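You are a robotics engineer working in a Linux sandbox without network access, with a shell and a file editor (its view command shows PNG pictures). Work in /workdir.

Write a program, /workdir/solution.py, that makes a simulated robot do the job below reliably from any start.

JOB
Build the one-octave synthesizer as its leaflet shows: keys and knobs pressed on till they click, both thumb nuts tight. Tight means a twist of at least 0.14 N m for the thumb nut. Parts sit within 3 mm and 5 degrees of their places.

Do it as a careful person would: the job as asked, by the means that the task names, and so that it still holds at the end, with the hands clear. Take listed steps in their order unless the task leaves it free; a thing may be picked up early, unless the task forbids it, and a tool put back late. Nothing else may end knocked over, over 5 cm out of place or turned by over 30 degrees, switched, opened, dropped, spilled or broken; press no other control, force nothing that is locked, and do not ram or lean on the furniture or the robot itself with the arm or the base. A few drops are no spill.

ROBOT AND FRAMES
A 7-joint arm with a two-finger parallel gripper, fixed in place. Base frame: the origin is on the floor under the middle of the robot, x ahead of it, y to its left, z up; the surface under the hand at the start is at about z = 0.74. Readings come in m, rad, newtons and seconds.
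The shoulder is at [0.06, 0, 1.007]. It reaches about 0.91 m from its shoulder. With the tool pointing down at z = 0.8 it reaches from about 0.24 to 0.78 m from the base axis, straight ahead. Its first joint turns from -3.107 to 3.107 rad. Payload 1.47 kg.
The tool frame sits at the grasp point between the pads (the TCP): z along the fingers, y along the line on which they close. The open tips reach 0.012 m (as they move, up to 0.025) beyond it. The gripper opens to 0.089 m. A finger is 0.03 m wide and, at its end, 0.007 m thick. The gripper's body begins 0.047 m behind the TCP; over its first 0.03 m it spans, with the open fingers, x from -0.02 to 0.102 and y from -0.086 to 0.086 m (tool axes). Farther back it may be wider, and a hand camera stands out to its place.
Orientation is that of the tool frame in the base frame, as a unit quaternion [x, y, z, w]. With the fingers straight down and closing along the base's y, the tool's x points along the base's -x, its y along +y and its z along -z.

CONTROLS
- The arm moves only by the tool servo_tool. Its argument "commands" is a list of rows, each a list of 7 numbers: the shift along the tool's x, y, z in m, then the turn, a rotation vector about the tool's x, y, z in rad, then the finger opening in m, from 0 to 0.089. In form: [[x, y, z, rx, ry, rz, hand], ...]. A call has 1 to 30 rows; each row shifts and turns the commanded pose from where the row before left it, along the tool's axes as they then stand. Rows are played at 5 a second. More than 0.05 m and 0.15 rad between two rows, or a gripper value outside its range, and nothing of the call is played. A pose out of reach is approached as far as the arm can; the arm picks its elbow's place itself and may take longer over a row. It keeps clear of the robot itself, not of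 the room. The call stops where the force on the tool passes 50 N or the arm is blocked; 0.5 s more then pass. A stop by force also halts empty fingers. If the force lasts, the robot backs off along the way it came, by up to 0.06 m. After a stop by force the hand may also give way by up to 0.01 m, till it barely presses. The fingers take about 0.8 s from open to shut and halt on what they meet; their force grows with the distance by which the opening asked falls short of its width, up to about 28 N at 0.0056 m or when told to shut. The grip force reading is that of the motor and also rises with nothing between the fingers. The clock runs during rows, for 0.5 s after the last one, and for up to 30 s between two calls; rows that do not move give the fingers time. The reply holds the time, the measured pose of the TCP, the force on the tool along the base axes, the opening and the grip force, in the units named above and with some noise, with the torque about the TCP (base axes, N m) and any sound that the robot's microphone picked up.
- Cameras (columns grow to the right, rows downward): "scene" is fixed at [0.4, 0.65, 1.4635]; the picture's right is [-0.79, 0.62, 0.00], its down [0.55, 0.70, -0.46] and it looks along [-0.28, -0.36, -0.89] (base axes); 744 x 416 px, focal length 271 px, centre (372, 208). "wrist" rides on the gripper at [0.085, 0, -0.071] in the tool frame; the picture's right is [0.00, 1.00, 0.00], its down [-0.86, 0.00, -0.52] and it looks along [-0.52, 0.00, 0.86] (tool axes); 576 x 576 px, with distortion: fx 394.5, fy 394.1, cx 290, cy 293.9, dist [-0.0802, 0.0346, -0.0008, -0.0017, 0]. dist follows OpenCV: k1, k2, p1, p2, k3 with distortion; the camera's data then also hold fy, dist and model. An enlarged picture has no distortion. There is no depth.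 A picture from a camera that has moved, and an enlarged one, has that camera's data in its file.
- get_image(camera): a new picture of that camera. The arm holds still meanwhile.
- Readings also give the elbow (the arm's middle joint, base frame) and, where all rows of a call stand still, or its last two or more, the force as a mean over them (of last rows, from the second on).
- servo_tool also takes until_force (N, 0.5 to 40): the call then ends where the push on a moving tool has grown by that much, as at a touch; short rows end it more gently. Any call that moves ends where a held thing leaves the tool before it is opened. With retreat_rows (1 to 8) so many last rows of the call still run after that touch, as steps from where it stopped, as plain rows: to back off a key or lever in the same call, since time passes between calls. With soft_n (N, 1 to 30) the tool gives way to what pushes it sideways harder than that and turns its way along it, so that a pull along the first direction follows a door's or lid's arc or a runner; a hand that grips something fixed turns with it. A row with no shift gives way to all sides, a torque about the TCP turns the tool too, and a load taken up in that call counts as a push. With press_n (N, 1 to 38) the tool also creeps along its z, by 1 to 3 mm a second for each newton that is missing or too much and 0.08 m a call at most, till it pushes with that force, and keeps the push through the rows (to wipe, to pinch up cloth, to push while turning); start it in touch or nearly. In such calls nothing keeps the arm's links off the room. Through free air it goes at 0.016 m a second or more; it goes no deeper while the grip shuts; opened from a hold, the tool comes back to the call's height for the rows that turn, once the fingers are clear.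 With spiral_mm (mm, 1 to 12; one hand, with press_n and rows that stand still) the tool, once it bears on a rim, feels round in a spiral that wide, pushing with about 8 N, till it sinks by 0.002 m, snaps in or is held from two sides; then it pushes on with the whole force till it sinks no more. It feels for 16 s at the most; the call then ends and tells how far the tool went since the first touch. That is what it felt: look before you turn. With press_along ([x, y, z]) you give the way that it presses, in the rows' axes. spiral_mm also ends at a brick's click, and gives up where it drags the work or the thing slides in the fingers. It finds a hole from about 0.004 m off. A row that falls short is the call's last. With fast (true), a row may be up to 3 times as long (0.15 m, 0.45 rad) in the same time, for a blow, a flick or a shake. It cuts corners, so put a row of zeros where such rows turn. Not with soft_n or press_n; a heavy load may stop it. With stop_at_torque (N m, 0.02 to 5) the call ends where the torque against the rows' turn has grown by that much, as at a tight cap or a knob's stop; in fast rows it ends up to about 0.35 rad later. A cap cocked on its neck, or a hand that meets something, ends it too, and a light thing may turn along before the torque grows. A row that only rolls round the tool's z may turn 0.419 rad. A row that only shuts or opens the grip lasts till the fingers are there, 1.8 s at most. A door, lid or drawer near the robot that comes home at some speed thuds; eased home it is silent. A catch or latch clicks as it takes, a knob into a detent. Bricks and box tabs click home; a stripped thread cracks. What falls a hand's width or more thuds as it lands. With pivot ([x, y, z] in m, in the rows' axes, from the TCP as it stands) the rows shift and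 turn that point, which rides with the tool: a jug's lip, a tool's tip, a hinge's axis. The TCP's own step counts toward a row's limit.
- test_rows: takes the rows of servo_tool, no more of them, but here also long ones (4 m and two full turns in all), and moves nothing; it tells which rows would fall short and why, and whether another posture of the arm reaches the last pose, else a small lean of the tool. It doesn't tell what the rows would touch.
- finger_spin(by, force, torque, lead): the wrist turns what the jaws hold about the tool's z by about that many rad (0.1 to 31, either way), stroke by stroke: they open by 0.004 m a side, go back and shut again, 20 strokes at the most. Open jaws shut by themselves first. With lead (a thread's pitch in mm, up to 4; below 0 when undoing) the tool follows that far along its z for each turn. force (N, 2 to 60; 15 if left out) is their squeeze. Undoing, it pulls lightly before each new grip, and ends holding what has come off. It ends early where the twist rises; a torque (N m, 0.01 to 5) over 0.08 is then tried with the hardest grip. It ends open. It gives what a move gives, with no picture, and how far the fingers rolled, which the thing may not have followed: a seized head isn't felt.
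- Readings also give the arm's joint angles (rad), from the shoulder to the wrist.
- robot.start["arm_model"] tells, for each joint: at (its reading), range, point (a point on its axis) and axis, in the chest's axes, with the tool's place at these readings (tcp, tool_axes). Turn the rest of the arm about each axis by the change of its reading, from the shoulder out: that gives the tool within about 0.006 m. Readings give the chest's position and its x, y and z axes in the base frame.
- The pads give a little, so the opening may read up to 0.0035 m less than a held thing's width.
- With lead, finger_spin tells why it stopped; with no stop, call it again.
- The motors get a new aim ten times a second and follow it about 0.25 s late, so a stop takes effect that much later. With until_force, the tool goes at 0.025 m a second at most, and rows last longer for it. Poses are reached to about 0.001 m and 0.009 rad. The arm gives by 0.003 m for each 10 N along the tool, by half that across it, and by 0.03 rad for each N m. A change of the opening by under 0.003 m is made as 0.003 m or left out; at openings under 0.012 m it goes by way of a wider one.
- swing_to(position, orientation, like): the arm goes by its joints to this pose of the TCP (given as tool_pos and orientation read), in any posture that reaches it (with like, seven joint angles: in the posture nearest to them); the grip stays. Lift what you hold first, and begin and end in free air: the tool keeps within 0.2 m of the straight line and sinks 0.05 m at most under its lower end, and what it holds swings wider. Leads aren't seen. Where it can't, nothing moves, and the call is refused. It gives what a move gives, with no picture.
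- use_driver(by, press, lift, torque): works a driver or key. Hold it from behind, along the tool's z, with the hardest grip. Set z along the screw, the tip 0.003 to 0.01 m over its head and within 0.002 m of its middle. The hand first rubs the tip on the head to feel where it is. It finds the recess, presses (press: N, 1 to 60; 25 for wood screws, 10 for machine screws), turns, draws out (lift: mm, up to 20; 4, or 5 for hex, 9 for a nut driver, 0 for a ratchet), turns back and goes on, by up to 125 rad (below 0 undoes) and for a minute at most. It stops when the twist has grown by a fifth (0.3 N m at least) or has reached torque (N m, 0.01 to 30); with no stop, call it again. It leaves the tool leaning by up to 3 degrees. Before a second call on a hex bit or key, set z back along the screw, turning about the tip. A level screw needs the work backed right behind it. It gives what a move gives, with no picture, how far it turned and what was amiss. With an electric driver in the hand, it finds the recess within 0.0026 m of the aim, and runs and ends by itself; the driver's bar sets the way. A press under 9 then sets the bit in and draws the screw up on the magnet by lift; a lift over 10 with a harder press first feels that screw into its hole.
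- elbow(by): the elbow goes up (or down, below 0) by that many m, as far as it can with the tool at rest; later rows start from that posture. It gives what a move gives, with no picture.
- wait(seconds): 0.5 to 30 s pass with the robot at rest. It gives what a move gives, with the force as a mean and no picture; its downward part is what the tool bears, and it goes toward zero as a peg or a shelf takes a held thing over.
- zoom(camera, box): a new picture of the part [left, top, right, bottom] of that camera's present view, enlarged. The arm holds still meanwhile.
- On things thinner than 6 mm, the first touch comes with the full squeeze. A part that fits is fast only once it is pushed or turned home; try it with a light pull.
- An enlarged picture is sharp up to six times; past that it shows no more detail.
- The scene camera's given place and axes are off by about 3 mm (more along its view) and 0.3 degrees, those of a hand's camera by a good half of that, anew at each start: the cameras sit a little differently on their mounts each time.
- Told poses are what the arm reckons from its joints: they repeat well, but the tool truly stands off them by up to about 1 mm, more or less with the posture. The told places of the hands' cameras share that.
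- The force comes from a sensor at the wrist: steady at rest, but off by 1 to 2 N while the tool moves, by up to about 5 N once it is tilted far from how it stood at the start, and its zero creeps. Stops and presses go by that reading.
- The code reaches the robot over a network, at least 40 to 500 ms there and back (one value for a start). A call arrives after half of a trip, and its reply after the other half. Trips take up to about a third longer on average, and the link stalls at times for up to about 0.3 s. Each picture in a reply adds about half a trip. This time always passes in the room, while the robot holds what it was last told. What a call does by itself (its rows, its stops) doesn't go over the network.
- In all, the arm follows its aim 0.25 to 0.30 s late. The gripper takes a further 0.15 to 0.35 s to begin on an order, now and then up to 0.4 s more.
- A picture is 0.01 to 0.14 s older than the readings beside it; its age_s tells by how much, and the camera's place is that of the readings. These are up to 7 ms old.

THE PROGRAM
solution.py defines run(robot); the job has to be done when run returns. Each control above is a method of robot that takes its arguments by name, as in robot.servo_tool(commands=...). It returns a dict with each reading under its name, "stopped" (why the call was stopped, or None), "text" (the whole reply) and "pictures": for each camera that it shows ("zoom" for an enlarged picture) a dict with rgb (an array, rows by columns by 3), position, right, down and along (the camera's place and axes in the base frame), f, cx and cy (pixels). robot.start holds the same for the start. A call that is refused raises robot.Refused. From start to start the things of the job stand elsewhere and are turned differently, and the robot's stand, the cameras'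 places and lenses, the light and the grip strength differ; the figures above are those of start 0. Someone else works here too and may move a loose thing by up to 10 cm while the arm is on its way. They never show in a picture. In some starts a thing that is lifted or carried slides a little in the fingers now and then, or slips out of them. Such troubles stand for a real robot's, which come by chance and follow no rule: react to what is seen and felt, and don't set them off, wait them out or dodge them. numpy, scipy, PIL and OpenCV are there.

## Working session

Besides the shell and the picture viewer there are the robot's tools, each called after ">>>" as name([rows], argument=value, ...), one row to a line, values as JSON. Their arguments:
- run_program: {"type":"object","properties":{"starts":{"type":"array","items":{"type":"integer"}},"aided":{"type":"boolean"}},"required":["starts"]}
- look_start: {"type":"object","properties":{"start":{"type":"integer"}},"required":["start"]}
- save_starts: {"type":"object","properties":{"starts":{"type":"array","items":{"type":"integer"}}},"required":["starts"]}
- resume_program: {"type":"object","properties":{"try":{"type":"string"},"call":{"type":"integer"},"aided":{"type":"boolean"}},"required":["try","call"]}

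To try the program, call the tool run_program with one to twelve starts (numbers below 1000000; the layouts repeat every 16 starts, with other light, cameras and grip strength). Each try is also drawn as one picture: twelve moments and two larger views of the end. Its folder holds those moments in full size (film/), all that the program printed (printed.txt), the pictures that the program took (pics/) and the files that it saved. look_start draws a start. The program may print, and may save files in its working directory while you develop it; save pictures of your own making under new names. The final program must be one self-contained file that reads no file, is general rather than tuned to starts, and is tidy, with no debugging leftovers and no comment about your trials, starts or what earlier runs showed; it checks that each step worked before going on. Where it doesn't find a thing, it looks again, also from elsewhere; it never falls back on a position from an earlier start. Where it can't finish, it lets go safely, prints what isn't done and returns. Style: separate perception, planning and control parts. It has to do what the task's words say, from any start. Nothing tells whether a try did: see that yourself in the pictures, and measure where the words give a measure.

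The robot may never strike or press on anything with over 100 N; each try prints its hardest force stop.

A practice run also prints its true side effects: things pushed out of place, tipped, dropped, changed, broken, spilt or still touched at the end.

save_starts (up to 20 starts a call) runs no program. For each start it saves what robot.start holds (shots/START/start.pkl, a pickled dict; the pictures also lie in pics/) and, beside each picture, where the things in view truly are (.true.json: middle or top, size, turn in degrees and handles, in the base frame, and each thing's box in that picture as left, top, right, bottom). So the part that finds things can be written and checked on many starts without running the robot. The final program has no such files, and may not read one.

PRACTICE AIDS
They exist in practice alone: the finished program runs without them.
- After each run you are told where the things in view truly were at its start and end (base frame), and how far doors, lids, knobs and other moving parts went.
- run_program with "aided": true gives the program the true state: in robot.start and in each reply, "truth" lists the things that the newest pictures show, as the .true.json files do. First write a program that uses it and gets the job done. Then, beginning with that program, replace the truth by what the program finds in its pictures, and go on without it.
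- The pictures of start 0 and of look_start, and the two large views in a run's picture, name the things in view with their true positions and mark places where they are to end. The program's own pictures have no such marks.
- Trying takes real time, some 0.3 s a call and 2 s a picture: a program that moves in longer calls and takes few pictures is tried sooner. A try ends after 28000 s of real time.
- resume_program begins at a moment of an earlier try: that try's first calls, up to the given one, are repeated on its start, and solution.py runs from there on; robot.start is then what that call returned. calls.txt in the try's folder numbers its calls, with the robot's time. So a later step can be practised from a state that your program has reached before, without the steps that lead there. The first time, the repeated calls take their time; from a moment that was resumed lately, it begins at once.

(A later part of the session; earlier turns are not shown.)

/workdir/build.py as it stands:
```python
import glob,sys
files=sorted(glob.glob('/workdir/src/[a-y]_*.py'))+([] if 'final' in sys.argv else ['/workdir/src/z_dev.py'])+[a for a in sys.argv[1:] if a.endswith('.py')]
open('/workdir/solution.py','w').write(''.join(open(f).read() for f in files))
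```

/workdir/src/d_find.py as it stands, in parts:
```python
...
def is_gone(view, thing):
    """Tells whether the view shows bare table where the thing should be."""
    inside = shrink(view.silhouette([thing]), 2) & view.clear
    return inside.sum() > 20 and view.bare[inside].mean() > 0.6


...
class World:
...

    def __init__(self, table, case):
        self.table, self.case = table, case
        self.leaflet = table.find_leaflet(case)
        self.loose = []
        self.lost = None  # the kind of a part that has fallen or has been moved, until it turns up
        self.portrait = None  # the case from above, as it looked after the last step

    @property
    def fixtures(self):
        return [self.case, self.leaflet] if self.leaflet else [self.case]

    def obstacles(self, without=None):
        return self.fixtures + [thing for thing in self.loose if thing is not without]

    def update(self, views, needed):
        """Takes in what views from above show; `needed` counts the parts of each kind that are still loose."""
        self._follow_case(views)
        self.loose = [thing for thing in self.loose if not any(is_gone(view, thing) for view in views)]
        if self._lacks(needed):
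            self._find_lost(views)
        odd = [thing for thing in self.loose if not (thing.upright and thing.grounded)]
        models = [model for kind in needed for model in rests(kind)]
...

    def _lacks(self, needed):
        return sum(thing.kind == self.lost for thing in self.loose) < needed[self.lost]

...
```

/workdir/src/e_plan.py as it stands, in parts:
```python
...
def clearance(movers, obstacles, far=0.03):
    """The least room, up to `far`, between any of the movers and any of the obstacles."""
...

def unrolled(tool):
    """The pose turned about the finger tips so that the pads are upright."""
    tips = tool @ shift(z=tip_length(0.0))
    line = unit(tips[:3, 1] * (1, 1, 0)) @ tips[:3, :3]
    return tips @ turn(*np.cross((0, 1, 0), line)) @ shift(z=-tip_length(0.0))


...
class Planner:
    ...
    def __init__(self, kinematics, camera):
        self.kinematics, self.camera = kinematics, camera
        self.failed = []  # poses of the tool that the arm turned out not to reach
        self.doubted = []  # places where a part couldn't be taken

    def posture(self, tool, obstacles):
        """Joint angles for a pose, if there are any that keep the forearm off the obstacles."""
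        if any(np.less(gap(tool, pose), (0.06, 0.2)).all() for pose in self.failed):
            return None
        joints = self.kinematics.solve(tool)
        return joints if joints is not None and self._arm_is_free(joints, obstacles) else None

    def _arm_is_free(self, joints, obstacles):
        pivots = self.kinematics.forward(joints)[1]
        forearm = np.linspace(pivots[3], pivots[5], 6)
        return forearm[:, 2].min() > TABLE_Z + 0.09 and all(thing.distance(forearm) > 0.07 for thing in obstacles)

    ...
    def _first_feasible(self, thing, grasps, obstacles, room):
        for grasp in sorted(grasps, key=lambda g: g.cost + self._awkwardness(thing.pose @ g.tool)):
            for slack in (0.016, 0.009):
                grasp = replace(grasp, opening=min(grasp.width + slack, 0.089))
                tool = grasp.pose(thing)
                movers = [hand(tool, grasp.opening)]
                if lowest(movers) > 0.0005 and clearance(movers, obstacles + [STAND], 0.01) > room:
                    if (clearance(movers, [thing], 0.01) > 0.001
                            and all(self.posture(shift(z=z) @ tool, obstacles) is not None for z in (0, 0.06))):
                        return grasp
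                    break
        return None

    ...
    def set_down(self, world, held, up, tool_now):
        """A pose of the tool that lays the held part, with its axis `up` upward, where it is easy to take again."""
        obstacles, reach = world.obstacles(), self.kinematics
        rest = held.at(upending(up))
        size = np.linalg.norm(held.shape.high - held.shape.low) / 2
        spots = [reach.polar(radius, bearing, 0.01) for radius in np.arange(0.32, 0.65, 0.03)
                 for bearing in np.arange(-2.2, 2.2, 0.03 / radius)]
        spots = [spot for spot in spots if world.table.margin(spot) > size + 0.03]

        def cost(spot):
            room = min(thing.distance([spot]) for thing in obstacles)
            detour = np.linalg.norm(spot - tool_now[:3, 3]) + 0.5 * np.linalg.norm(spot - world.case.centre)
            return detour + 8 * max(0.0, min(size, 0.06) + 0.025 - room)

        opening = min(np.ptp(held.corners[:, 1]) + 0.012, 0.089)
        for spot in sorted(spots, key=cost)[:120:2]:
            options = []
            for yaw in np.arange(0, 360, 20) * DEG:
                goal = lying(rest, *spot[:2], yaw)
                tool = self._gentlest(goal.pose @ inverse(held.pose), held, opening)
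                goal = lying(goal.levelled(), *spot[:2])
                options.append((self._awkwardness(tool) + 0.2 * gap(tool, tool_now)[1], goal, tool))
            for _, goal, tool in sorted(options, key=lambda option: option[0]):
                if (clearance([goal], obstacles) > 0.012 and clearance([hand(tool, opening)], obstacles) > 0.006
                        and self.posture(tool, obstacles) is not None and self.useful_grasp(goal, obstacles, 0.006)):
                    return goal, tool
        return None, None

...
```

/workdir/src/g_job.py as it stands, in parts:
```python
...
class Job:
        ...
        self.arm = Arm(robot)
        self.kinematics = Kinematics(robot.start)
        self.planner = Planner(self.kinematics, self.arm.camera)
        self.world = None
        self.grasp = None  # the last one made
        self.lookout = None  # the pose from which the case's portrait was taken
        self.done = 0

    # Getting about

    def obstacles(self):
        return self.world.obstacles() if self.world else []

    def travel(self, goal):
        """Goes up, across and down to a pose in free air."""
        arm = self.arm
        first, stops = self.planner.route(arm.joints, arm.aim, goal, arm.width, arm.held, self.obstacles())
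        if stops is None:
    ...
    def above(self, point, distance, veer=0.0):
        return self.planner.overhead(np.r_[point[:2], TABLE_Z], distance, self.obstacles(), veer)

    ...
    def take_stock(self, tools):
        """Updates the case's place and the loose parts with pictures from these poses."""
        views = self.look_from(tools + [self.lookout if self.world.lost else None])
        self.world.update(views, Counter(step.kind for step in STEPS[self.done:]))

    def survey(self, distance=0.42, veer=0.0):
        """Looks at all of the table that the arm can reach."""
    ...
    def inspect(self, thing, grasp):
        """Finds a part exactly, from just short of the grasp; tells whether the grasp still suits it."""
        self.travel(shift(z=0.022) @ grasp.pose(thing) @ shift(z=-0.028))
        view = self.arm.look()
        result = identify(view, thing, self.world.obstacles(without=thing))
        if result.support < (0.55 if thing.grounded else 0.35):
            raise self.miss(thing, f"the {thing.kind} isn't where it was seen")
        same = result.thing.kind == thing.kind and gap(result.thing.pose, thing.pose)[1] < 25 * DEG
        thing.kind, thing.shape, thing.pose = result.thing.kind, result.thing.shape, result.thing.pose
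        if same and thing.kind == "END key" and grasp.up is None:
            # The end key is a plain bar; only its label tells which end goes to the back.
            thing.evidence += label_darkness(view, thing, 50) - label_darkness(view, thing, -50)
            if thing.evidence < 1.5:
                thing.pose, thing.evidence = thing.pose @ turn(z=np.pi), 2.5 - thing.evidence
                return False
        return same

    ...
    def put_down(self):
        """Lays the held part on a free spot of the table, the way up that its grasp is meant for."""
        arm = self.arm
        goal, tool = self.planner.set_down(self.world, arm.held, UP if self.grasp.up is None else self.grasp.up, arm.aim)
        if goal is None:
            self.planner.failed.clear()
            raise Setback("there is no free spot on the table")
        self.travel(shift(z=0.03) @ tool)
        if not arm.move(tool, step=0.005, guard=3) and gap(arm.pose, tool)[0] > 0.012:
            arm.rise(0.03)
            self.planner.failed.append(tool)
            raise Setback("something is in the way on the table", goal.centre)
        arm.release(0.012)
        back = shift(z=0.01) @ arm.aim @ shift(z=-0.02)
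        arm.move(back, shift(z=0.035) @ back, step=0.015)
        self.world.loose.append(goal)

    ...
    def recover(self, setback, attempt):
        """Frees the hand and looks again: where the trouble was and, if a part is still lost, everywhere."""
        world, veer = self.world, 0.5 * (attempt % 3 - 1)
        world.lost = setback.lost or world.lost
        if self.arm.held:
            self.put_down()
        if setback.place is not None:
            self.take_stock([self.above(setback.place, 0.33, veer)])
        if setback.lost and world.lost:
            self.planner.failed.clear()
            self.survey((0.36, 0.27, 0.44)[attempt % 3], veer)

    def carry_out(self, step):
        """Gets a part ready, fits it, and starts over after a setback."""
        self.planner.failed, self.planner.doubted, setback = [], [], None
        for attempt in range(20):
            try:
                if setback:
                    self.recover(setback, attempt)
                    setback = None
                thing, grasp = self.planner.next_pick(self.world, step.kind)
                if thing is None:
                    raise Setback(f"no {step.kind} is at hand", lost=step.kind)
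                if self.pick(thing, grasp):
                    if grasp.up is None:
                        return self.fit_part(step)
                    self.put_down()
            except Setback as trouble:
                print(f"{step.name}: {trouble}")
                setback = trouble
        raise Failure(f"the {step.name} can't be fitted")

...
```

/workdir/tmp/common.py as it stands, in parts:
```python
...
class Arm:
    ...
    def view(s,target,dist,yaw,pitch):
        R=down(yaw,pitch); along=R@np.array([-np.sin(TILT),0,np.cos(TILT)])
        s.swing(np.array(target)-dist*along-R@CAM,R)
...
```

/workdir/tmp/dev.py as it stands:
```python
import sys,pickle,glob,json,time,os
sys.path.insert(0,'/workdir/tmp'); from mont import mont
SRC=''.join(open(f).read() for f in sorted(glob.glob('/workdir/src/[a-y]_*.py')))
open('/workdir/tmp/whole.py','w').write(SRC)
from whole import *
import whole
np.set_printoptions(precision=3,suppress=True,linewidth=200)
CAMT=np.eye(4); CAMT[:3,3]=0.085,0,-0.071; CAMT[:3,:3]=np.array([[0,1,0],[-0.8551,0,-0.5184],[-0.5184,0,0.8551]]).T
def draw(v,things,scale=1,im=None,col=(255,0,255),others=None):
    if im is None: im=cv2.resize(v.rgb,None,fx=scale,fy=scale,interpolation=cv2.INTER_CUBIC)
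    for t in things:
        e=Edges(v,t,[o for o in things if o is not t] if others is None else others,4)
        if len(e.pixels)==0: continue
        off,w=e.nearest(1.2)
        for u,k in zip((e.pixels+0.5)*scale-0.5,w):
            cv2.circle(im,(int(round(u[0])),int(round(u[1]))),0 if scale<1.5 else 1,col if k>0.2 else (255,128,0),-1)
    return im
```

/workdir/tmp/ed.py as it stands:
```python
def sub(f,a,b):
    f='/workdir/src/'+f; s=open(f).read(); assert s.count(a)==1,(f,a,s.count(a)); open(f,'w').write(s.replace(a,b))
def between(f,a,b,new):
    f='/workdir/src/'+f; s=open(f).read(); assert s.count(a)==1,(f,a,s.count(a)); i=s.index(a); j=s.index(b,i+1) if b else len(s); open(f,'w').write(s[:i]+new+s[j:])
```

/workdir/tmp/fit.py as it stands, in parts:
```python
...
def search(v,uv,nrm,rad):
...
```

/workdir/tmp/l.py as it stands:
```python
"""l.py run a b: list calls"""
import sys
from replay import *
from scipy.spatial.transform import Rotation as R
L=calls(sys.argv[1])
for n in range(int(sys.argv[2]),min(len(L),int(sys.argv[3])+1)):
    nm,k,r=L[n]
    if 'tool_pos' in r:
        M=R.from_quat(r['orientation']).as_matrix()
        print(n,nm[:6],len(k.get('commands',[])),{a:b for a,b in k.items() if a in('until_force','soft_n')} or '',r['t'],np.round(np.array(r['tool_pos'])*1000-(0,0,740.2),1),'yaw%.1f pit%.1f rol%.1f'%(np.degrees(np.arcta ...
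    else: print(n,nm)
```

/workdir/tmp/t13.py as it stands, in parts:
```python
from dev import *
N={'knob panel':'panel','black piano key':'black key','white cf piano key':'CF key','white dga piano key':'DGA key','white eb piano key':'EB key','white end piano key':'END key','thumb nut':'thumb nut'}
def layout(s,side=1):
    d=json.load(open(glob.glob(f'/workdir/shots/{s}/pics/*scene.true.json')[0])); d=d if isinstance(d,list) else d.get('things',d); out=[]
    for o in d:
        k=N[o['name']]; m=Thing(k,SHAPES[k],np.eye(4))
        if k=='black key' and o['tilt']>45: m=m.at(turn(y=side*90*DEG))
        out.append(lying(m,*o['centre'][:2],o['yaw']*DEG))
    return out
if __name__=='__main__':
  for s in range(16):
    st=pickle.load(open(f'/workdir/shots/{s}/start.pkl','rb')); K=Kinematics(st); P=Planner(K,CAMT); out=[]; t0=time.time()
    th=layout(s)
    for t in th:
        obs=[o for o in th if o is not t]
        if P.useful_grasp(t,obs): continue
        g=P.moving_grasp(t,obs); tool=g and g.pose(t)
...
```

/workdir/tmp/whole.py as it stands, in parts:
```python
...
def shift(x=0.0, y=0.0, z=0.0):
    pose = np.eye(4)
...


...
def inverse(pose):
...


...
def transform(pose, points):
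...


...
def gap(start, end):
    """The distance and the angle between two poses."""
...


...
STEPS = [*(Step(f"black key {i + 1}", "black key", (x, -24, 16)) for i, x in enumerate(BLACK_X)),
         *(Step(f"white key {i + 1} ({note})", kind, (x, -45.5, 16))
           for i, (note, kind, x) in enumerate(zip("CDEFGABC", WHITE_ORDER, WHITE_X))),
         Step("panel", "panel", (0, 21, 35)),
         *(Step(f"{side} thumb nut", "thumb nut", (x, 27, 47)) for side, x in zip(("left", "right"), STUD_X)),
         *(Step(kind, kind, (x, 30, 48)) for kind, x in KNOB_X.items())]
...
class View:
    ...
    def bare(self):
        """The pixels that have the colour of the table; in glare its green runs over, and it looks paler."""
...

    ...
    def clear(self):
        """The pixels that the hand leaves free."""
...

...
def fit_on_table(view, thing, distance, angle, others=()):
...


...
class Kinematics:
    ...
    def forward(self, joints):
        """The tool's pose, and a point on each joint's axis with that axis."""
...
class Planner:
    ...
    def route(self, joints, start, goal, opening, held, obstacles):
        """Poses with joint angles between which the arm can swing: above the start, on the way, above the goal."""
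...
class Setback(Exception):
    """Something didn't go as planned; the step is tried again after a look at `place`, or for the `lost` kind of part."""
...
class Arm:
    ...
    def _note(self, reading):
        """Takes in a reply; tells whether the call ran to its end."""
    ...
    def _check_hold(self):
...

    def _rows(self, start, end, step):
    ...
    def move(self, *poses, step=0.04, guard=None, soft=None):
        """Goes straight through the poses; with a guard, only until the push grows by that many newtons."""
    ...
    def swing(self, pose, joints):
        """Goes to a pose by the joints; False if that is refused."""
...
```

```bash
cd /workdir && cat > tmp/e1.py <<'E'
from ed import *
sub('d_find.py','''    return inside.sum() > 20 and view.bare[inside].mean() > 0.6
''','''    return (inside.sum() > 20 and view.bare[inside].mean() > 0.6
            and fit_on_table(view, thing, 0.003, 0.03).support < 0.6)
''')
sub('e_plan.py','''        self.doubted = []  # places where a part couldn't be taken
''','''        self.doubted = []  # places where a part couldn't be taken or laid down
''')
sub('e_plan.py','''    def _arm_is_free(self''','''    def _accessible(self, tool, obstacles):
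        """Tells whether the arm gets to a pose near the table, and to those on its way there."""
        return all(self.posture(shift(z=z) @ pose, obstacles) is not None
                   for pose, z in ((tool, 0), (tool, 0.06), (short_of(tool), 0), (short_of(tool), 0.03)))

    def _arm_is_free(self''')
sub('e_plan.py','''                    if (clearance(movers, [thing], 0.01) > 0.001
                            and all(self.posture(shift(z=z) @ tool, obstacles) is not None for z in (0, 0.06))):
''','''                    if clearance(movers, [thing], 0.01) > 0.001 and self._accessible(tool, obstacles):
''')
sub('e_plan.py','''def unrolled(tool):''','''def short_of(tool):
    """The pose from which a part is looked at before it is taken."""
    return shift(z=0.022) @ tool @ shift(z=-0.028)


def unrolled(tool):''')
sub('e_plan.py','''                        and self.posture(tool, obstacles) is not None and self.useful''','''                        and self._accessible(tool, obstacles) and self.useful''')
sub('e_plan.py','''            return detour + 8 * max(0.0, min(size, 0.06) + 0.025 - room)
''','''            doubts = sum(np.linalg.norm(place - spot) < size + 0.03 for place in self.doubted)
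            return detour + 8 * max(0.0, min(size, 0.06) + 0.025 - room) + 0.3 * doubts
''')
sub('g_job.py','shift(z=0.022) @ grasp.pose(thing) @ shift(z=-0.028)','short_of(grasp.pose(thing))')
sub('g_job.py','''            self.planner.failed.append(tool)
            raise Setback("something is in''','''            self.planner.doubted.append(goal.centre)
            raise Setback("something is in''')
sub('g_job.py','range(20)','range(30)')
E
cd tmp && python3 e1.py && cd .. && python3 tmp/t13.py; cat tmp/t27.py; python3 tmp/t31.py 019_start36
```

```text
0 1s ['black r0.72 p15 k0 w72', 'DGA k r0.73 p0 k0 w23']
1 0s ['black r0.63 p0 k0 w28']
2 1s ['black r0.78 p15 k0 w28', 'black r0.84 p40 k0 w72']
3 0s ['black r0.65 p-0 k0 w28', 'DGA k r0.75 p0 k0 w23']
4 1s ['black r0.73 p15 k0 w72', 'CF ke r0.20 p30 k0 w16', 'END k r0.42 p0 k0 w23']
5 0s ['black r0.70 p-0 k0 w72', 'black r0.64 p0 k0 w72', 'black r0.75 p15 k0 w72']
6 0s ['black r0.69 p0 k0 w72', 'CF ke r0.50 p0 k0 w16']
7 1s ['black r0.83 p30 k0 w28', 'EB ke r0.71 p0 k0 w16', 'DGA k r0.79 p15 k0 w23', 'DGA k r0.71 p0 k0 w10']
8 1s ['black r0.25 p0 k0 w72', 'DGA k r0.76 p15 k0 w10', 'CF ke r0.83 p40 k15 w25', 'DGA k r0.83 p40 k0 w10', 'EB ke r0.78 p30 k0 w16']
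9 0s ['black r0.79 p15 k0 w28', 'black r0.70 p-0 k0 w28']
10 0s []
11 0s ['black r0.77 p15 k0 w28', 'EB ke r0.61 p0 k0 w16']
12 0s ['black r0.26 p0 k0 w72', 'black r0.70 p-0 k0 w28']
13 0s ['panel r0.73 p15 k0 w56', 'black r0.68 p0 k0 w72']
14 1s ['black r0.34 p0 k0 w72', 'black r0.66 p-0 k0 w28', 'black r0.66 p0 k0 w28']
15 0s ['black r0.61 p0 k0 w72', 'DGA k r0.74 p0 k0 w10']
from d import *
import re
for run in sys.argv[1:] or sorted(os.listdir('runs')):
    if not os.path.exists(f'runs/{run}/log.pkl') or not os.path.exists(f'runs/{run}/out.txt') or run<'017': continue
    txt=open(f'runs/{run}/out.txt').read()
    for m in re.finditer(r'the ([\w ]+) slipped.*\n.*#(\d+)',txt):
        L=R.calls(run); n=int(m[2]); print(run,m[1],n)
        g=max(i for i in range(n) if L[i][0]=='get_image')
        for i in range(g-1,n+1):
            r=L[i][2]
            if 'tool_pos' in r: print('    ',i,L[i][0],r['t'],np.round(np.array(r['tool_pos'])*1000-(0,0,740)),r['width'],(r['stopped'] or '')[:70],r.get('heard'))
        old=[t['centre'] for i in range(1,n) for t in L[i][2].get('truth') or []]; seen=set()
        for i in range(n,min(len(L),n+45)):
            for t in L[i][2].get('truth') or []:
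                if np.linalg.norm(np.array(old)-t['centre'],axis=1).min()>0.003 and not seen: seen.add(1); print('   ->',i,t)
019_start36 [0.69 1.01] 20 {'CF key': 1} {'END key': 1} maxshift 114.7 31.9
```

```bash
cd /workdir && python3 tmp/t27.py 021_start39 021_start43 021_start46 | cut -c1-200
```

```text
021_start39 black key 289
     286 wait 413.6 [860. 135.  31.] 0.0279  None
     288 servo_tool 414.9 [860. 135.  66.] 0.0 stopped in row 2: the held thing left the tool; the commanded pose is  None
     289 wait 416.5 [861. 135.  66.] 0.0  None
   -> 306 {'name': 'black piano key', 'centre': [0.879, 0.125, 0.781], 'size': [0.012, 0.072, 0.028], 'yaw': 37.0, 'tilt': 91, 'foot_top_z': [0.774, 0.787]}
021_start43 black key 199
     187 wait 304.9 [685. 126.  25.] 0.0716  None
     189 servo_tool 306.3 [686. 126.  60.] 0.0716  None
     190 servo_tool 309.1 [686. 126. 246.] 0.0716  None
     191 swing_to 311.1 [724. 124. 321.] 0.0716  None
     192 swing_to 312.9 [723.  76. 344.] 0.0716  None
     193 swing_to 314.6 [679.  37. 315.] 0.0716  None
     194 swing_to 316.3 [612.  50. 270.] 0.0716  None
     195 swing_to 318.1 [550. 100. 246.] 0.0716  None
     196 swing_to 322.8 [548. 108. 246.] 0.0716  None
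     197 swing_to 324.7 [694. 141. 246.] 0.0716  None
     198 servo_tool 326.5 [694. 141. 128.] 0.0 stopped in row 4: the held thing left the tool; the commanded pose is  thud
     199 wait 328.2 [694. 141. 128.] 0.0  None
   -> 216 {'name': 'black piano key', 'centre': [0.605, 0.209, 0.781], 'size': [0.012, 0.072, 0.028], 'yaw': 55.0, 'tilt': 90, 'foot_top_z': [0.775, 0.787]}
021_start43 black key 218
     214 wait 355.7 [604. 209.  28.] 0.0279  None
     216 servo_tool 357.1 [604. 210.  62.] 0.0279  None
     217 servo_tool 358.5 [605. 209.  74.] 0.0 stopped in row 2: the held thing left the tool; the commanded pose is  None
     218 wait 360.2 [605. 209.  74.] 0.0  None
   -> 236 {'name': 'black piano key', 'centre': [0.605, 0.208, 0.792], 'size': [0.012, 0.072, 0.028], 'yaw': 68.0, 'tilt': 90, 'foot_top_z': [0.786, 0.798]}
021_start43 panel 788
     785 wait 1205.7 [633.  76.  28.] 0.056  None
     787 servo_tool 1207.5 [634.  76.  63.] 0.0456 stopped in row 2: the held thing left the tool; the commanded pose is  None
     788 wait 1209.2 [634.  76.  63.] 0.0  None
   -> 805 {'name': 'knob panel', 'centre': [0.632, 0.074, 0.781], 'size': [0.235, 0.056, 0.012], 'yaw': 131.0, 'tilt': 0, 'foot_top_z': [0.774, 0.787]}
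021_start46 black key 222
     217 wait 317.5 [ 318. -390.   40.] 0.012  None
     219 servo_tool 318.6 [ 318. -390.   75.] 0.012  None
     220 servo_tool 319.7 [ 318. -391.   85.] 0.012  None
     221 swing_to 321.7 [ 435. -231.  105.] 0.0 the held thing left the tool; the commanded pose is now the measured o None
     222 wait 323.3 [ 430. -239.  104.] 0.0  None
   -> 239 {'name': 'black piano key', 'centre': [0.418, -0.268, 0.789], 'size': [0.012, 0.072, 0.028], 'yaw': -174.0, 'tilt': 0, 'foot_top_z': [0.775, 0.803]}
021_start46 black key 344
     339 wait 481.2 [ 452. -525.   20.] 0.0715  None
     341 servo_tool 482.5 [ 452. -525.   55.] 0.0715  None
     342 servo_tool 483.9 [ 452. -524.   66.] 0.0715  None
     343 swing_to 485.4 [ 434. -534.   65.] 0.0292 the held thing left the tool; the commanded pose is now the measured o None
     344 wait 486.9 [ 436. -534.   65.] 0.0  None
   -> 361 {'name': 'black piano key', 'centre': [0.454, -0.529, 0.781], 'size': [0.012, 0.072, 0.028], 'yaw': 123.0, 'tilt': 90, 'foot_top_z': [0.775, 0.787]}
021_start46 thumb nut 758
     755 wait 1052.3 [604. -93.  29.] 0.0207  None
     757 servo_tool 1053.6 [604. -92.  64.] 0.0 stopped in row 2: the held thing left the tool; the commanded pose is  None
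     758 wait 1055.2 [604. -92.  64.] 0.0  None
   -> 775 {'name': 'thumb nut', 'centre': [0.532, -0.28, 0.783], 'size': [0.021, 0.02, 0.015], 'yaw': -65.0, 'tilt': 1, 'foot_top_z': [0.775, 0.791]}
```

```bash
cd /workdir && cat > tmp/e1.py <<'E'
from ed import *
sub('g_job.py','''        if setback.lost and world.lost:
            self.planner.failed.clear()
            self.survey((0.36, 0.27, 0.44)[attempt % 3], veer)
''','''        if setback.lost and world.lost and (spare := world.surplus(self.needed)):
            self.take_stock([self.above(thing.centre, 0.24, veer) for thing in spare])
        if setback.lost and world.lost:
            self.planner.failed.clear()
            self.survey((0.36, 0.27, 0.44)[attempt % 3], veer)
''')
sub('g_job.py','''        self.world.update(views, Counter(step.kind for step in STEPS[self.done:]))
''','''        self.world.update(views, self.needed)
''')
sub('g_job.py','''    # Getting about
''','''    @property
    def needed(self):
        """How many parts of each kind are still to be fitted."""
        return Counter(step.kind for step in STEPS[self.done:])

    # Getting about
''')
sub('d_find.py','''    def _lacks(self, needed):''','''    def surplus(self, needed):
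        """The parts of those kinds of which there seem to be too many."""
        extra = Counter(thing.kind for thing in self.loose) - needed
        return [thing for thing in self.loose if thing.kind in extra]

    def _lacks(self, needed):''')
E
cd tmp && python3 e1.py && cd .. && cat > tmp/x_drop.py <<'E'

_P, _F, _MAX, _KINDS = 0.3, (0.35, 1.0), 8, None
_travel = Job.travel
_state = {}
def _travel2(self, goal):
    arm = self.arm
    rng = _state.setdefault('rng', np.random.default_rng(int(abs(_REC.start['pictures']['wrist']['rgb'].sum())) % 100000))
    who = _sys._getframe(1).f_code.co_name
    if arm.held and who == 'lower_into_place' and (not _KINDS or arm.held.kind in _KINDS) and _state.get('n', 0) < _MAX and _state.get('last') != self.done and rng.random() < _P:
        first, stops = self.planner.route(arm.joints, arm.aim, goal, arm.width, arm.held, self.obstacles())
        if stops and len(stops) == 1:
            _state['n'] = _state.get('n', 0) + 1; _state['last'] = self.done
            arm.move(first); j0 = arm.joints; f = rng.uniform(*_F)
            length = gap(first, stops[0][0])[0]; f0 = max(0.0, f - 0.05 / max(length, 0.05))
            a, b = [j0 + x * (stops[0][1] - j0) for x in (f0, f)]
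            pa, pb = [self.kinematics.forward(x)[0] for x in (a, b)]
            if f0 > 0.02: arm.swing(pa, a)
            pb = shift(*pb[:3, 3] - arm.aim[:3, 3]) @ arm.aim
            rows = arm._rows(arm.aim, pb, 0.014)
            for r in rows: r[6] = min(arm.width + 0.008, 0.089)
            print('DROP', arm.held.kind, _REC.n, np.round(transform(inverse(self.world.case.pose), pb[:3, 3]) * 1000))
            arm.aim = pb; arm._note(arm.robot.servo_tool(commands=np.array(rows).tolist()))
            arm._note(arm.robot.servo_tool(commands=[[0] * 7])); arm._note(arm.robot.wait(seconds=1.0)); arm._check_hold()
    return _travel(self, goal)
Job.travel = _travel2
E
python3 build.py tmp/x_drop.py && python3 -c "import solution"
```

```text
(no output)
```

>>> run_program(starts=[48,49,50,51], aided=true)

```text
start 48: the program ran to its end; ended at 2218 s after 1235 calls; force stops 0; side effects: none; picture: runs/022_start48/film.png
truly, at the start (base frame, m): knob panel middle [0.607, 0.066, 0.746], turned -45.0 degrees; black piano key middle [0.47, 0.176, 0.746], turned 155.0 degrees; black piano key middle [0.521, 0.247, 0.746], turned -167.0 degrees; black piano key middle [0.554, 0.316, 0.746], turned -115.0 degrees; black piano key middle [0.768, 0.143, 0.746], turned 33.0 degrees; black piano key middle [0.348, 0.176, 0.746], turned -66.0 degrees; white cf piano key middle [0.062, 0.656, 0.749], turned -86.0 degrees; white dga piano key middle [0.071, 0.537, 0.749], turned 149.0 degrees; white eb piano key middle [0.188, 0.439, 0.749], turned -56.0 degrees; white cf piano key middle [-0.038, 0.544, 0.749], turned -50.0 degrees; white dga piano key middle [0.169, 0.725, 0.749], turned 49.0 degrees; white dga piano key middle [0.333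, 0.592, 0.749], turned -160.0 degrees; white eb piano key middle [0.249, 0.668, 0.749], turned -51.0 degrees; white end piano key middle [0.111, 0.474, 0.749], turned -65.0 degrees; thumb nut middle [0.205, 0.294, 0.747], turned -45.0 degrees; thumb nut middle [0.182, 0.538, 0.747], turned -133.0 degrees
truly, at the end (base frame, m): knob panel middle [0.607, 0.066, 0.746], turned -45.0 degrees; black piano key middle [0.325, 0.405, 0.77], turned -45.0 degrees; black piano key middle [0.391, 0.339, 0.77], turned -45.0 degrees; black piano key middle [0.358, 0.372, 0.77], turned -45.0 degrees; black piano key middle [0.375, 0.355, 0.77], turned -45.0 degrees; black piano key middle [0.308, 0.422, 0.77], turned -45.0 degrees; white cf piano key middle [0.285, 0.415, 0.765], turned -45.0 degrees; white dga piano key middle [0.351, 0.348, 0.765], turned -45.0 degrees; white eb piano key middle [0.318, 0.382, 0.765], turned -45.0 degrees; white cf piano key middle [0.334, 0.365, 0.765], turned -45.0 degrees; white dga piano key middle [0.368, 0.332, 0.765], turned -45.0 degrees; white dga piano key middle [0.301, 0.398, 0.765], turned -45.0 degrees; white eb piano key middle [0.273, 0.592, 0.751], turned 36.0 degrees; white end piano key middle [0.111, 0.474, 0.749], turned -65.0 degrees; thumb nut middle [0.205, 0.294, 0.747], turned -45.0 degrees; thumb nut middle [0.182, 0.538, 0.747], turned -133.0 degrees
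white key 7 (B): no EB key is at hand | white key 7 (B): no EB key is at hand | white key 7 (B): no EB key is at hand | Gave up: the white key 7 (B) can't be fitted | Not done: white key 7 (B), white key 8 (C), panel, left thumb nut, right thumb nut, red knob, yellow knob, gre | cpu 211.630511512

start 49: the program ran to its end; ended at 2124 s after 1348 calls; force stops 0; side effects: none; picture: runs/022_start49/film.png
truly, at the start (base frame, m): knob panel middle [0.735, -0.035, 0.746], turned 115.0 degrees; black piano key middle [0.636, -0.094, 0.746], turned 57.0 degrees; black piano key middle [0.563, -0.035, 0.746], turned -45.0 degrees; black piano key middle [0.604, 0.315, 0.746], turned 77.0 degrees; black piano key middle [0.372, 0.141, 0.746], turned -29.0 degrees; black piano key middle [0.508, 0.038, 0.746], turned 117.0 degrees; white cf piano key middle [0.48, 0.557, 0.749], turned -40.0 degrees; white dga piano key middle [0.202, 0.401, 0.749], turned -44.0 degrees; white eb piano key middle [0.257, 0.226, 0.749], turned -131.0 degrees; white cf piano key middle [0.118, 0.423, 0.749], turned 95.0 degrees; white dga piano key middle [0.323, 0.544, 0.749], turned -25.0 degrees; white dga piano key middle [0.308, 0.341, 0.749], turned -42.0 degrees; white eb piano key middle [0.19, 0.593, 0.749], turned -40.0 degrees; white end piano key middle [0.261, 0.391, 0.749], turned -52.0 degrees; thumb nut middle [0.668, 0.261, 0.747], turned -157.0 degrees; thumb nut middle [0.545, 0.379, 0.747], turned 178.0 degrees
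truly, at the end (base frame, m): knob panel middle [0.735, -0.035, 0.746], turned 115.0 degrees; black piano key middle [0.464, 0.266, 0.77], turned -45.0 degrees; black piano key middle [0.497, 0.233, 0.77], turned -45.0 degrees; black piano key middle [0.481, 0.249, 0.77], turned -45.0 degrees; black piano key middle [0.414, 0.316, 0.77], turned -45.0 degrees; black piano key middle [0.431, 0.299, 0.77], turned -45.0 degrees; white cf piano key middle [0.44, 0.259, 0.765], turned -45.0 degrees; white dga piano key middle [0.407, 0.292, 0.765], turned -45.0 degrees; white eb piano key middle [0.424, 0.276, 0.765], turned -45.0 degrees; white cf piano key middle [0.391, 0.309, 0.765], turned -45.0 degrees; white dga piano key middle [0.454, 0.3, 0.787], turned 138.0 degrees; white dga piano key middle [0.457, 0.242, 0.765], turned -45.0 degrees; white eb piano key middle [0.19, 0.593, 0.749], turned -40.0 degrees; white end piano key middle [0.26, 0.392, 0.749], turned -50.0 degrees; thumb nut middle [0.668, 0.261, 0.747], turned -157.0 degrees; thumb nut middle [0.545, 0.379, 0.747], turned 178.0 degrees
white key 6 (A): no DGA key is at hand | white key 6 (A): no DGA key is at hand | white key 6 (A): no DGA key is at hand | Gave up: the white key 6 (A) can't be fitted | Not done: white key 6 (A), white key 7 (B), white key 8 (C), panel, left thumb nut, right thumb nut, red knob, | cpu 459.637394208

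start 50: the program ran to its end; ended at 1532 s after 983 calls; force stops 0; side effects: none; picture: runs/022_start50/film.png
truly, at the start (base frame, m): knob panel middle [0.654, 0.128, 0.746], turned -48.0 degrees; black piano key middle [0.838, -0.001, 0.746], turned -48.0 degrees; black piano key middle [0.435, 0.163, 0.746], turned -50.0 degrees; black piano key middle [0.87, 0.218, 0.746], turned 36.0 degrees; black piano key middle [0.608, 0.001, 0.746], turned 65.0 degrees; black piano key middle [0.512, 0.04, 0.746], turned 22.0 degrees; white cf piano key middle [0.397, 0.542, 0.749], turned -23.0 degrees; white dga piano key middle [0.256, 0.505, 0.749], turned -47.0 degrees; white eb piano key middle [0.265, 0.366, 0.749], turned -46.0 degrees; white cf piano key middle [0.08, 0.492, 0.749], turned -77.0 degrees; white dga piano key middle [0.271, 0.587, 0.749], turned -41.0 degrees; white dga piano key middle [0.561, 0.399, 0.749], turned -126.0 degrees; white eb piano key middle [0.254, 0.671, 0.749], turned -45.0 degrees; white end piano key middle [0.257, 0.437, 0.749], turned -39.0 degrees; thumb nut middle [0.373, 0.25, 0.747], turned 139.0 degrees; thumb nut middle [0.276, 0.285, 0.747], turned -86.0 degrees
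truly, at the end (base frame, m): knob panel middle [0.617, 0.056, 0.746], turned -50.0 degrees; black piano key middle [0.508, 0.296, 0.77], turned -44.0 degrees; black piano key middle [0.423, 0.378, 0.77], turned -44.0 degrees; black piano key middle [0.491, 0.313, 0.77], turned -44.0 degrees; black piano key middle [0.474, 0.329, 0.77], turned -44.0 degrees; black piano key middle [0.44, 0.362, 0.77], turned -44.0 degrees; white cf piano key middle [0.4, 0.371, 0.765], turned -44.0 degrees; white dga piano key middle [0.417, 0.355, 0.765], turned -45.0 degrees; white eb piano key middle [0.434, 0.338, 0.765], turned -44.0 degrees; white cf piano key middle [0.45, 0.322, 0.765], turned -45.0 degrees; white dga piano key middle [0.467, 0.305, 0.765], turned -45.0 degrees; white dga piano key middle [0.484, 0.289, 0.765], turned -44.0 degrees; white eb piano key middle [0.489, 0.382, 0.799], turned -165.0 degrees; white end piano key middle [0.257, 0.437, 0.749], turned -39.0 degrees; thumb nut middle [0.373, 0.25, 0.747], turned 139.0 degrees; thumb nut middle [0.276, 0.285, 0.747], turned -86.0 degrees
e it was seen | white key 7 (B): the EB key isn't where it was seen | white key 7 (B): the EB key isn't where it was seen | Gave up: the white key 7 (B) can't be fitted | Not done: white key 7 (B), white key 8 (C), panel, left thumb nut, right thumb nut, red knob, yellow knob, gre | cpu 178.01069102

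start 51: the program ran to its end; ended at 1261 s after 845 calls; force stops 0; side effects: none; picture: runs/022_start51/film.png
truly, at the start (base frame, m): knob panel middle [0.58, 0.166, 0.746], turned -49.0 degrees; black piano key middle [0.262, 0.3, 0.746], turned 31.0 degrees; black piano key middle [0.569, 0.037, 0.746], turned 114.0 degrees; black piano key middle [0.809, 0.278, 0.746], turned -123.0 degrees; black piano key middle [0.703, 0.194, 0.746], turned -131.0 degrees; black piano key middle [0.708, 0.027, 0.746], turned -43.0 degrees; white cf piano key middle [0.336, 0.591, 0.749], turned -46.0 degrees; white dga piano key middle [0.135, 0.569, 0.749], turned -109.0 degrees; white eb piano key middle [0.221, 0.705, 0.749], turned -45.0 degrees; white cf piano key middle [0.055, 0.494, 0.749], turned -132.0 degrees; white dga piano key middle [0.292, 0.713, 0.749], turned -39.0 degrees; white dga piano key middle [0.373, 0.543, 0.749], turned -48.0 degrees; white eb piano key middle [0.301, 0.638, 0.749], turned -39.0 degrees; white end piano key middle [0.166, 0.427, 0.749], turned 153.0 degrees; thumb nut middle [0.407, 0.177, 0.747], turned -36.0 degrees; thumb nut middle [0.338, 0.224, 0.747], turned 161.0 degrees
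truly, at the end (base frame, m): knob panel middle [0.593, 0.175, 0.746], turned 20.0 degrees; black piano key middle [0.379, 0.422, 0.77], turned -45.0 degrees; black piano key middle [0.429, 0.372, 0.77], turned -45.0 degrees; black piano key middle [0.498, 0.262, 0.754], turned -47.0 degrees; black piano key middle [0.395, 0.405, 0.77], turned -45.0 degrees; black piano key middle [0.445, 0.356, 0.77], turned -44.0 degrees; white cf piano key middle [0.336, 0.591, 0.749], turned -46.0 degrees; white dga piano key middle [0.135, 0.569, 0.749], turned -109.0 degrees; white eb piano key middle [0.221, 0.705, 0.749], turned -45.0 degrees; white cf piano key middle [0.055, 0.494, 0.749], turned -132.0 degrees; white dga piano key middle [0.373, 0.543, 0.749], turned -48.0 degrees; white end piano key middle [0.166, 0.427, 0.749], turned 153.0 degrees; thumb nut middle [0.407, 0.177, 0.747], turned -36.0 degrees; thumb nut middle [0.338, 0.224, 0.747], turned 161.0 degrees; red knob middle [0.451, 0.087, 0.749], turned 162.0 degrees; yellow knob middle [0.426, 0.134, 0.749], turned 22.0 degrees
black key 4: the black key slipped out of the fingers | black key 4: the fingers didn't get the black key | Gave up: the black key 5 can't be fitted | Not done: black key 5, white key 1 (C), white key 2 (D), white key 3 (E), white key 4 (F), white key 5 (G), wh | cpu 211.59524846
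```

```bash
cd /workdir; for s in 48 49 50 51; do echo == $s; grep -v '^ ' runs/022_start$s/out.txt | cut -c1-110| uniq -c | head -40; done
```

```text
== 48
      1 DROP black key 224 [122. -12. 115.]
      1 black key 3: the black key slipped out of the fingers
      2 black key 3: the fingers didn't get the black key
      2 black key 4: the fingers didn't get the black key
      1 DROP black key 477 [258.  60. 106.]
      1 black key 4: the black key slipped out of the fingers
      4 black key 5: the fingers didn't get the black key
      1 black key 5: the black key isn't where it was seen
      1 DROP EB key 771 [-49. -82. 115.]
      1 white key 3 (E): the EB key slipped out of the fingers
      1 DROP DGA key 913 [-52.  29. 132.]
      1 white key 6 (A): the DGA key slipped out of the fingers
      1 DROP EB key 1023 [-17.  -1. 123.]
      1 white key 7 (B): the EB key slipped out of the fingers
     26 white key 7 (B): no EB key is at hand
      1 Gave up: the white key 7 (B) can't be fitted
      1 Not done: white key 7 (B), white key 8 (C), panel, left thumb nut, right thumb nut, red knob, yellow knob, gre
      1 cpu 211.630511512
== 49
      1 DROP black key 223 [ 89. -46. 107.]
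      1 black key 3: the black key slipped out of the fingers
      1 DROP CF key 449 [-89. -50. 120.]
      1 white key 1 (C): the CF key slipped out of the fingers
      1 white key 2 (D): the DGA key slipped out of the fingers
      1 DROP DGA key 678 [-127.   11.  117.]
      1 white key 5 (G): the DGA key slipped out of the fingers
      4 white key 5 (G): there is no free way
      1 DROP DGA key 829 [ 17. -60. 117.]
      1 white key 6 (A): the DGA key slipped out of the fingers
     28 white key 6 (A): no DGA key is at hand
      1 Gave up: the white key 6 (A) can't be fitted
      1 Not done: white key 6 (A), white key 7 (B), white key 8 (C), panel, left thumb nut, right thumb nut, red knob,
      1 cpu 459.637394208
== 50
      1 DROP DGA key 576 [-33. -31. 117.]
      2 white key 6 (A): the DGA key slipped out of the fingers
      1 white key 7 (B): the EB key slipped out of the fingers
      6 white key 7 (B): something is in the way on the table
      1 white key 7 (B): the EB key slipped out of the fingers
     21 white key 7 (B): the EB key isn't where it was seen
      1 Gave up: the white key 7 (B) can't be fitted
      1 Not done: white key 7 (B), white key 8 (C), panel, left thumb nut, right thumb nut, red knob, yellow knob, gre
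      1 cpu 178.01069102
== 51
      1 black key 4: the black key slipped out of the fingers
      1 black key 4: the fingers didn't get the black key
      1 Gave up: the black key 5 can't be fitted
      1 Not done: black key 5, white key 1 (C), white key 2 (D), white key 3 (E), white key 4 (F), white key 5 (G), wh
      1 cpu 211.59524846
```

```bash
cd /workdir && cat > tmp/o.py <<'E'
"""o.py run a b : compact out.txt between calls a and b"""
import sys,re
n=0; a,b=int(sys.argv[2]),int(sys.argv[3])
for l in open(f'/workdir/runs/{sys.argv[1]}/out.txt'):
    m=re.search(r'#(\d+)',l); n=int(m[1]) if m else n
    if a<=n<=b and not re.search(r'_follow_case|recover #|take_stock #|see_held|see_case|label',l):
        print(re.sub(r' +',' ',re.sub(r'stopped in row \d+: the force on the tool.*?(snap|thud|$)',r'F \1',l.strip()))[:190])
E
python3 tmp/o.py 022_start48 222 330; python3 tmp/o.py 022_start48 1020 1070
```

```text
lower_into_place #222 black key 3
DROP black key 224 [122. -12. 115.]
black key 3: the black key slipped out of the fingers
stock 2 views; missing {} extra {} lost black key -> None odd [] cpu 4
pick #234 <black key [510.8 292.4 746.2] up[ 1. -0. 0.] y64.7> <w28.0 o44 c2.10 k0>
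fit #238 inspect black key s0.94 mm[-0. -0.1 0. ] deg[-0. 0. 0.1]
fit #243 see_gripped black key s0.86 mm[-0.4 0.5 0. ] deg[-0. -0. 0.]
put_down #244
pick #250 <black key [498.9 239.6 746.2] up[ 1. -0. 0.] y50.0> <w71.5 o88 c1.00 k0>
fit #254 inspect black key s0.98 mm[ 0. -0.3 0. ] deg[0. 0. 0.4]
fit #259 see_gripped black key s0.17 mm[-2. 1.5 0. ] deg[-0. -0. -0.2]
black key 3: the fingers didn't get the black key
stock 2 views; missing {} extra {} lost black key -> None odd [] cpu 4
pick #268 <black key [498.7 239.5 746.2] up[ 1. -0. 0.] y49.4> <w71.5 o88 c1.00 k0>
fit #272 inspect black key s0.99 mm[ 0.4 -0. 0. ] deg[-0. -0. 0.8]
fit #277 see_gripped black key s0.14 mm[-0.6 -1. 0. ] deg[-0. 0. -0.]
black key 3: the fingers didn't get the black key
stock 2 views; missing {} extra {} lost black key -> None odd [] cpu 4
pick #286 <black key [553.2 316.2 746.2] up[1. 0. 0.] y149.1> <w71.5 o88 c2.00 k0>
fit #290 inspect black key s1.00 mm[0.7 0. 0. ] deg[-0. 0. 0.3]
fit #295 see_gripped black key s1.00 mm[-0.1 -0.2 0. ] deg[ 0. -0. -0.1]
put_down #296
pick #302 <black key [564.4 306.1 746.2] up[1. 0. 0.] y150.0> <w71.5 o88 c1.00 k0>
fit #306 inspect black key s0.84 mm[ 0.4 0.7 -0. ] deg[-0. 0. 0.3]
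fit #311 see_gripped black key s0.81 mm[0. 1.3 0. ] deg[-0. 0. -0.4]
put_down #312
REFUSED swing_to it found no way there; nothing moved
pick #322 <black key [564.4 306.1 754.2] up[0. 0. 1.] y-10.0> <w12.0 o28 c0.00 k0>
fit #330 inspect black key s0.94 mm[-0.3 -2.8 -0. ] deg[0. 0. 0.2]
fit #1020 see_gripped EB key s1.00 mm[-0.2 -0.2 0. ] deg[ 0. 0. -0.2]
lower_into_place #1021 white key 7 (B)
DROP EB key 1023 [-17. -1. 123.]
white key 7 (B): the EB key slipped out of the fingers
stock 2 views; missing {} extra {'yellow knob': 1} lost EB key -> None odd ['<EB key [389.5 462.7 779.2] up[ 0.9 -0.43 0.09] y60.6>'] cpu 2
pick #1033 <EB key [389.5 462.7 779.2] up[ 0.9 -0.43 0.09] y60.6> <w20.0 o36 c2.14 k0>
fit #1038 inspect EB key s0.66 mm[-0.1 0.1 0.1] deg[-5. 3.8 -0.2]
put_down #1044
pick #1050 <EB key [264.1 585.4 751.4] up[ 1. -0. -0.] y30.1> <w18.0 o34 c1.00 k0>
fit #1056 inspect CF key s0.76 mm[3.4 3.4 0. ] deg[-0. -0. -1.9]
white key 7 (B): no EB key is at hand
fit #1069 is_gone yellow knob s0.36 mm[2.7 1. 0. ] deg[0. 0. 0.]
stock 4 views; missing {} extra {'CF key': 1} lost EB key -> None odd ['<CF key [267.5 588.7 751.4] up[ 1. 0. -0.] y28.2>'] cpu 6
pick #1069 <yellow knob [408.5 532.2 749.1] up[0. 0. 1.] y90.0> <w19.2 o35 c2.00 k0>
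```

```bash
cd /workdir && python3 tmp/d.py 300 160 022_start48:254:inspect 022_start48:259:see_gripped 022_start48:277:see_gripped 022_start48:1038:inspect 022_start48:1056:inspect; python3 tmp/o.py 022_start48 1069 1130 | head -40; cd tmp; python3 l.py 022_start48 256 260
```

```text
fit #1069 is_gone yellow knob s0.36 mm[2.7 1. 0. ] deg[0. 0. 0.]
stock 4 views; missing {} extra {'CF key': 1} lost EB key -> None odd ['<CF key [267.5 588.7 751.4] up[ 1. 0. -0.] y28.2>'] cpu 6
pick #1069 <yellow knob [408.5 532.2 749.1] up[0. 0. 1.] y90.0> <w19.2 o35 c2.00 k0>
fit #1073 inspect yellow knob s1.00 mm[ 0.1 -1.4 0. ] deg[0. 0. 0.]
fit #1078 see_gripped yellow knob s1.00 mm[0.1 0.1 0. ] deg[0. 0. 0.]
put_down #1079
white key 7 (B): no EB key is at hand
stock 2 views; missing {} extra {'CF key': 1} lost EB key -> None odd ['<CF key [267.5 588.7 751.4] up[ 1. 0. -0.] y28.2>'] cpu 1
white key 7 (B): no EB key is at hand
stock 2 views; missing {} extra {'CF key': 1} lost EB key -> None odd ['<CF key [267.5 588.7 751.4] up[ 1. 0. -0.] y28.2>'] cpu 1
white key 7 (B): no EB key is at hand
stock 2 views; missing {} extra {'CF key': 1} lost EB key -> None odd ['<CF key [267.5 588.7 751.4] up[ 1. 0. -0.] y28.2>'] cpu 1
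white key 7 (B): no EB key is at hand
stock 2 views; missing {} extra {'CF key': 1} lost EB key -> None odd ['<CF key [267.5 588.7 751.4] up[ 1. 0. -0.] y28.2>'] cpu 1
white key 7 (B): no EB key is at hand
stock 2 views; missing {} extra {'CF key': 1} lost EB key -> None odd ['<CF key [267.5 588.7 751.4] up[ 1. 0. -0.] y28.2>'] cpu 1
white key 7 (B): no EB key is at hand
stock 2 views; missing {} extra {'CF key': 1} lost EB key -> None odd ['<CF key [267.5 588.7 751.4] up[ 1. 0. -0.] y28.2>'] cpu 1
white key 7 (B): no EB key is at hand
stock 2 views; missing {} extra {'CF key': 1} lost EB key -> None odd ['<CF key [267.5 588.7 751.4] up[ 1. 0. -0.] y28.2>'] cpu 1
white key 7 (B): no EB key is at hand
256 servo_ 6 {'until_force': 4} 475.1 [494.  243.8  25.2] yaw140.3 pit-30.1 rol0.0 [-0.6, 0.0, -0.2] 0.0876   
257 servo_ 1  477.1 [494.  243.9  25.4] yaw140.3 pit-30.1 rol0.0 [-0.5, -0.4, 2.4] 0.0715   
258 wait 0  478.6 [494.  243.9  25.4] yaw140.3 pit-30.1 rol0.0 [-0.6, -0.4, 2.2] 0.0715   
259 get_image
260 servo_ 1  480.9 [493.6 243.8  24.7] yaw140.3 pit-30.0 rol0.1 [-0.7, -0.1, -0.3] 0.0876   
```

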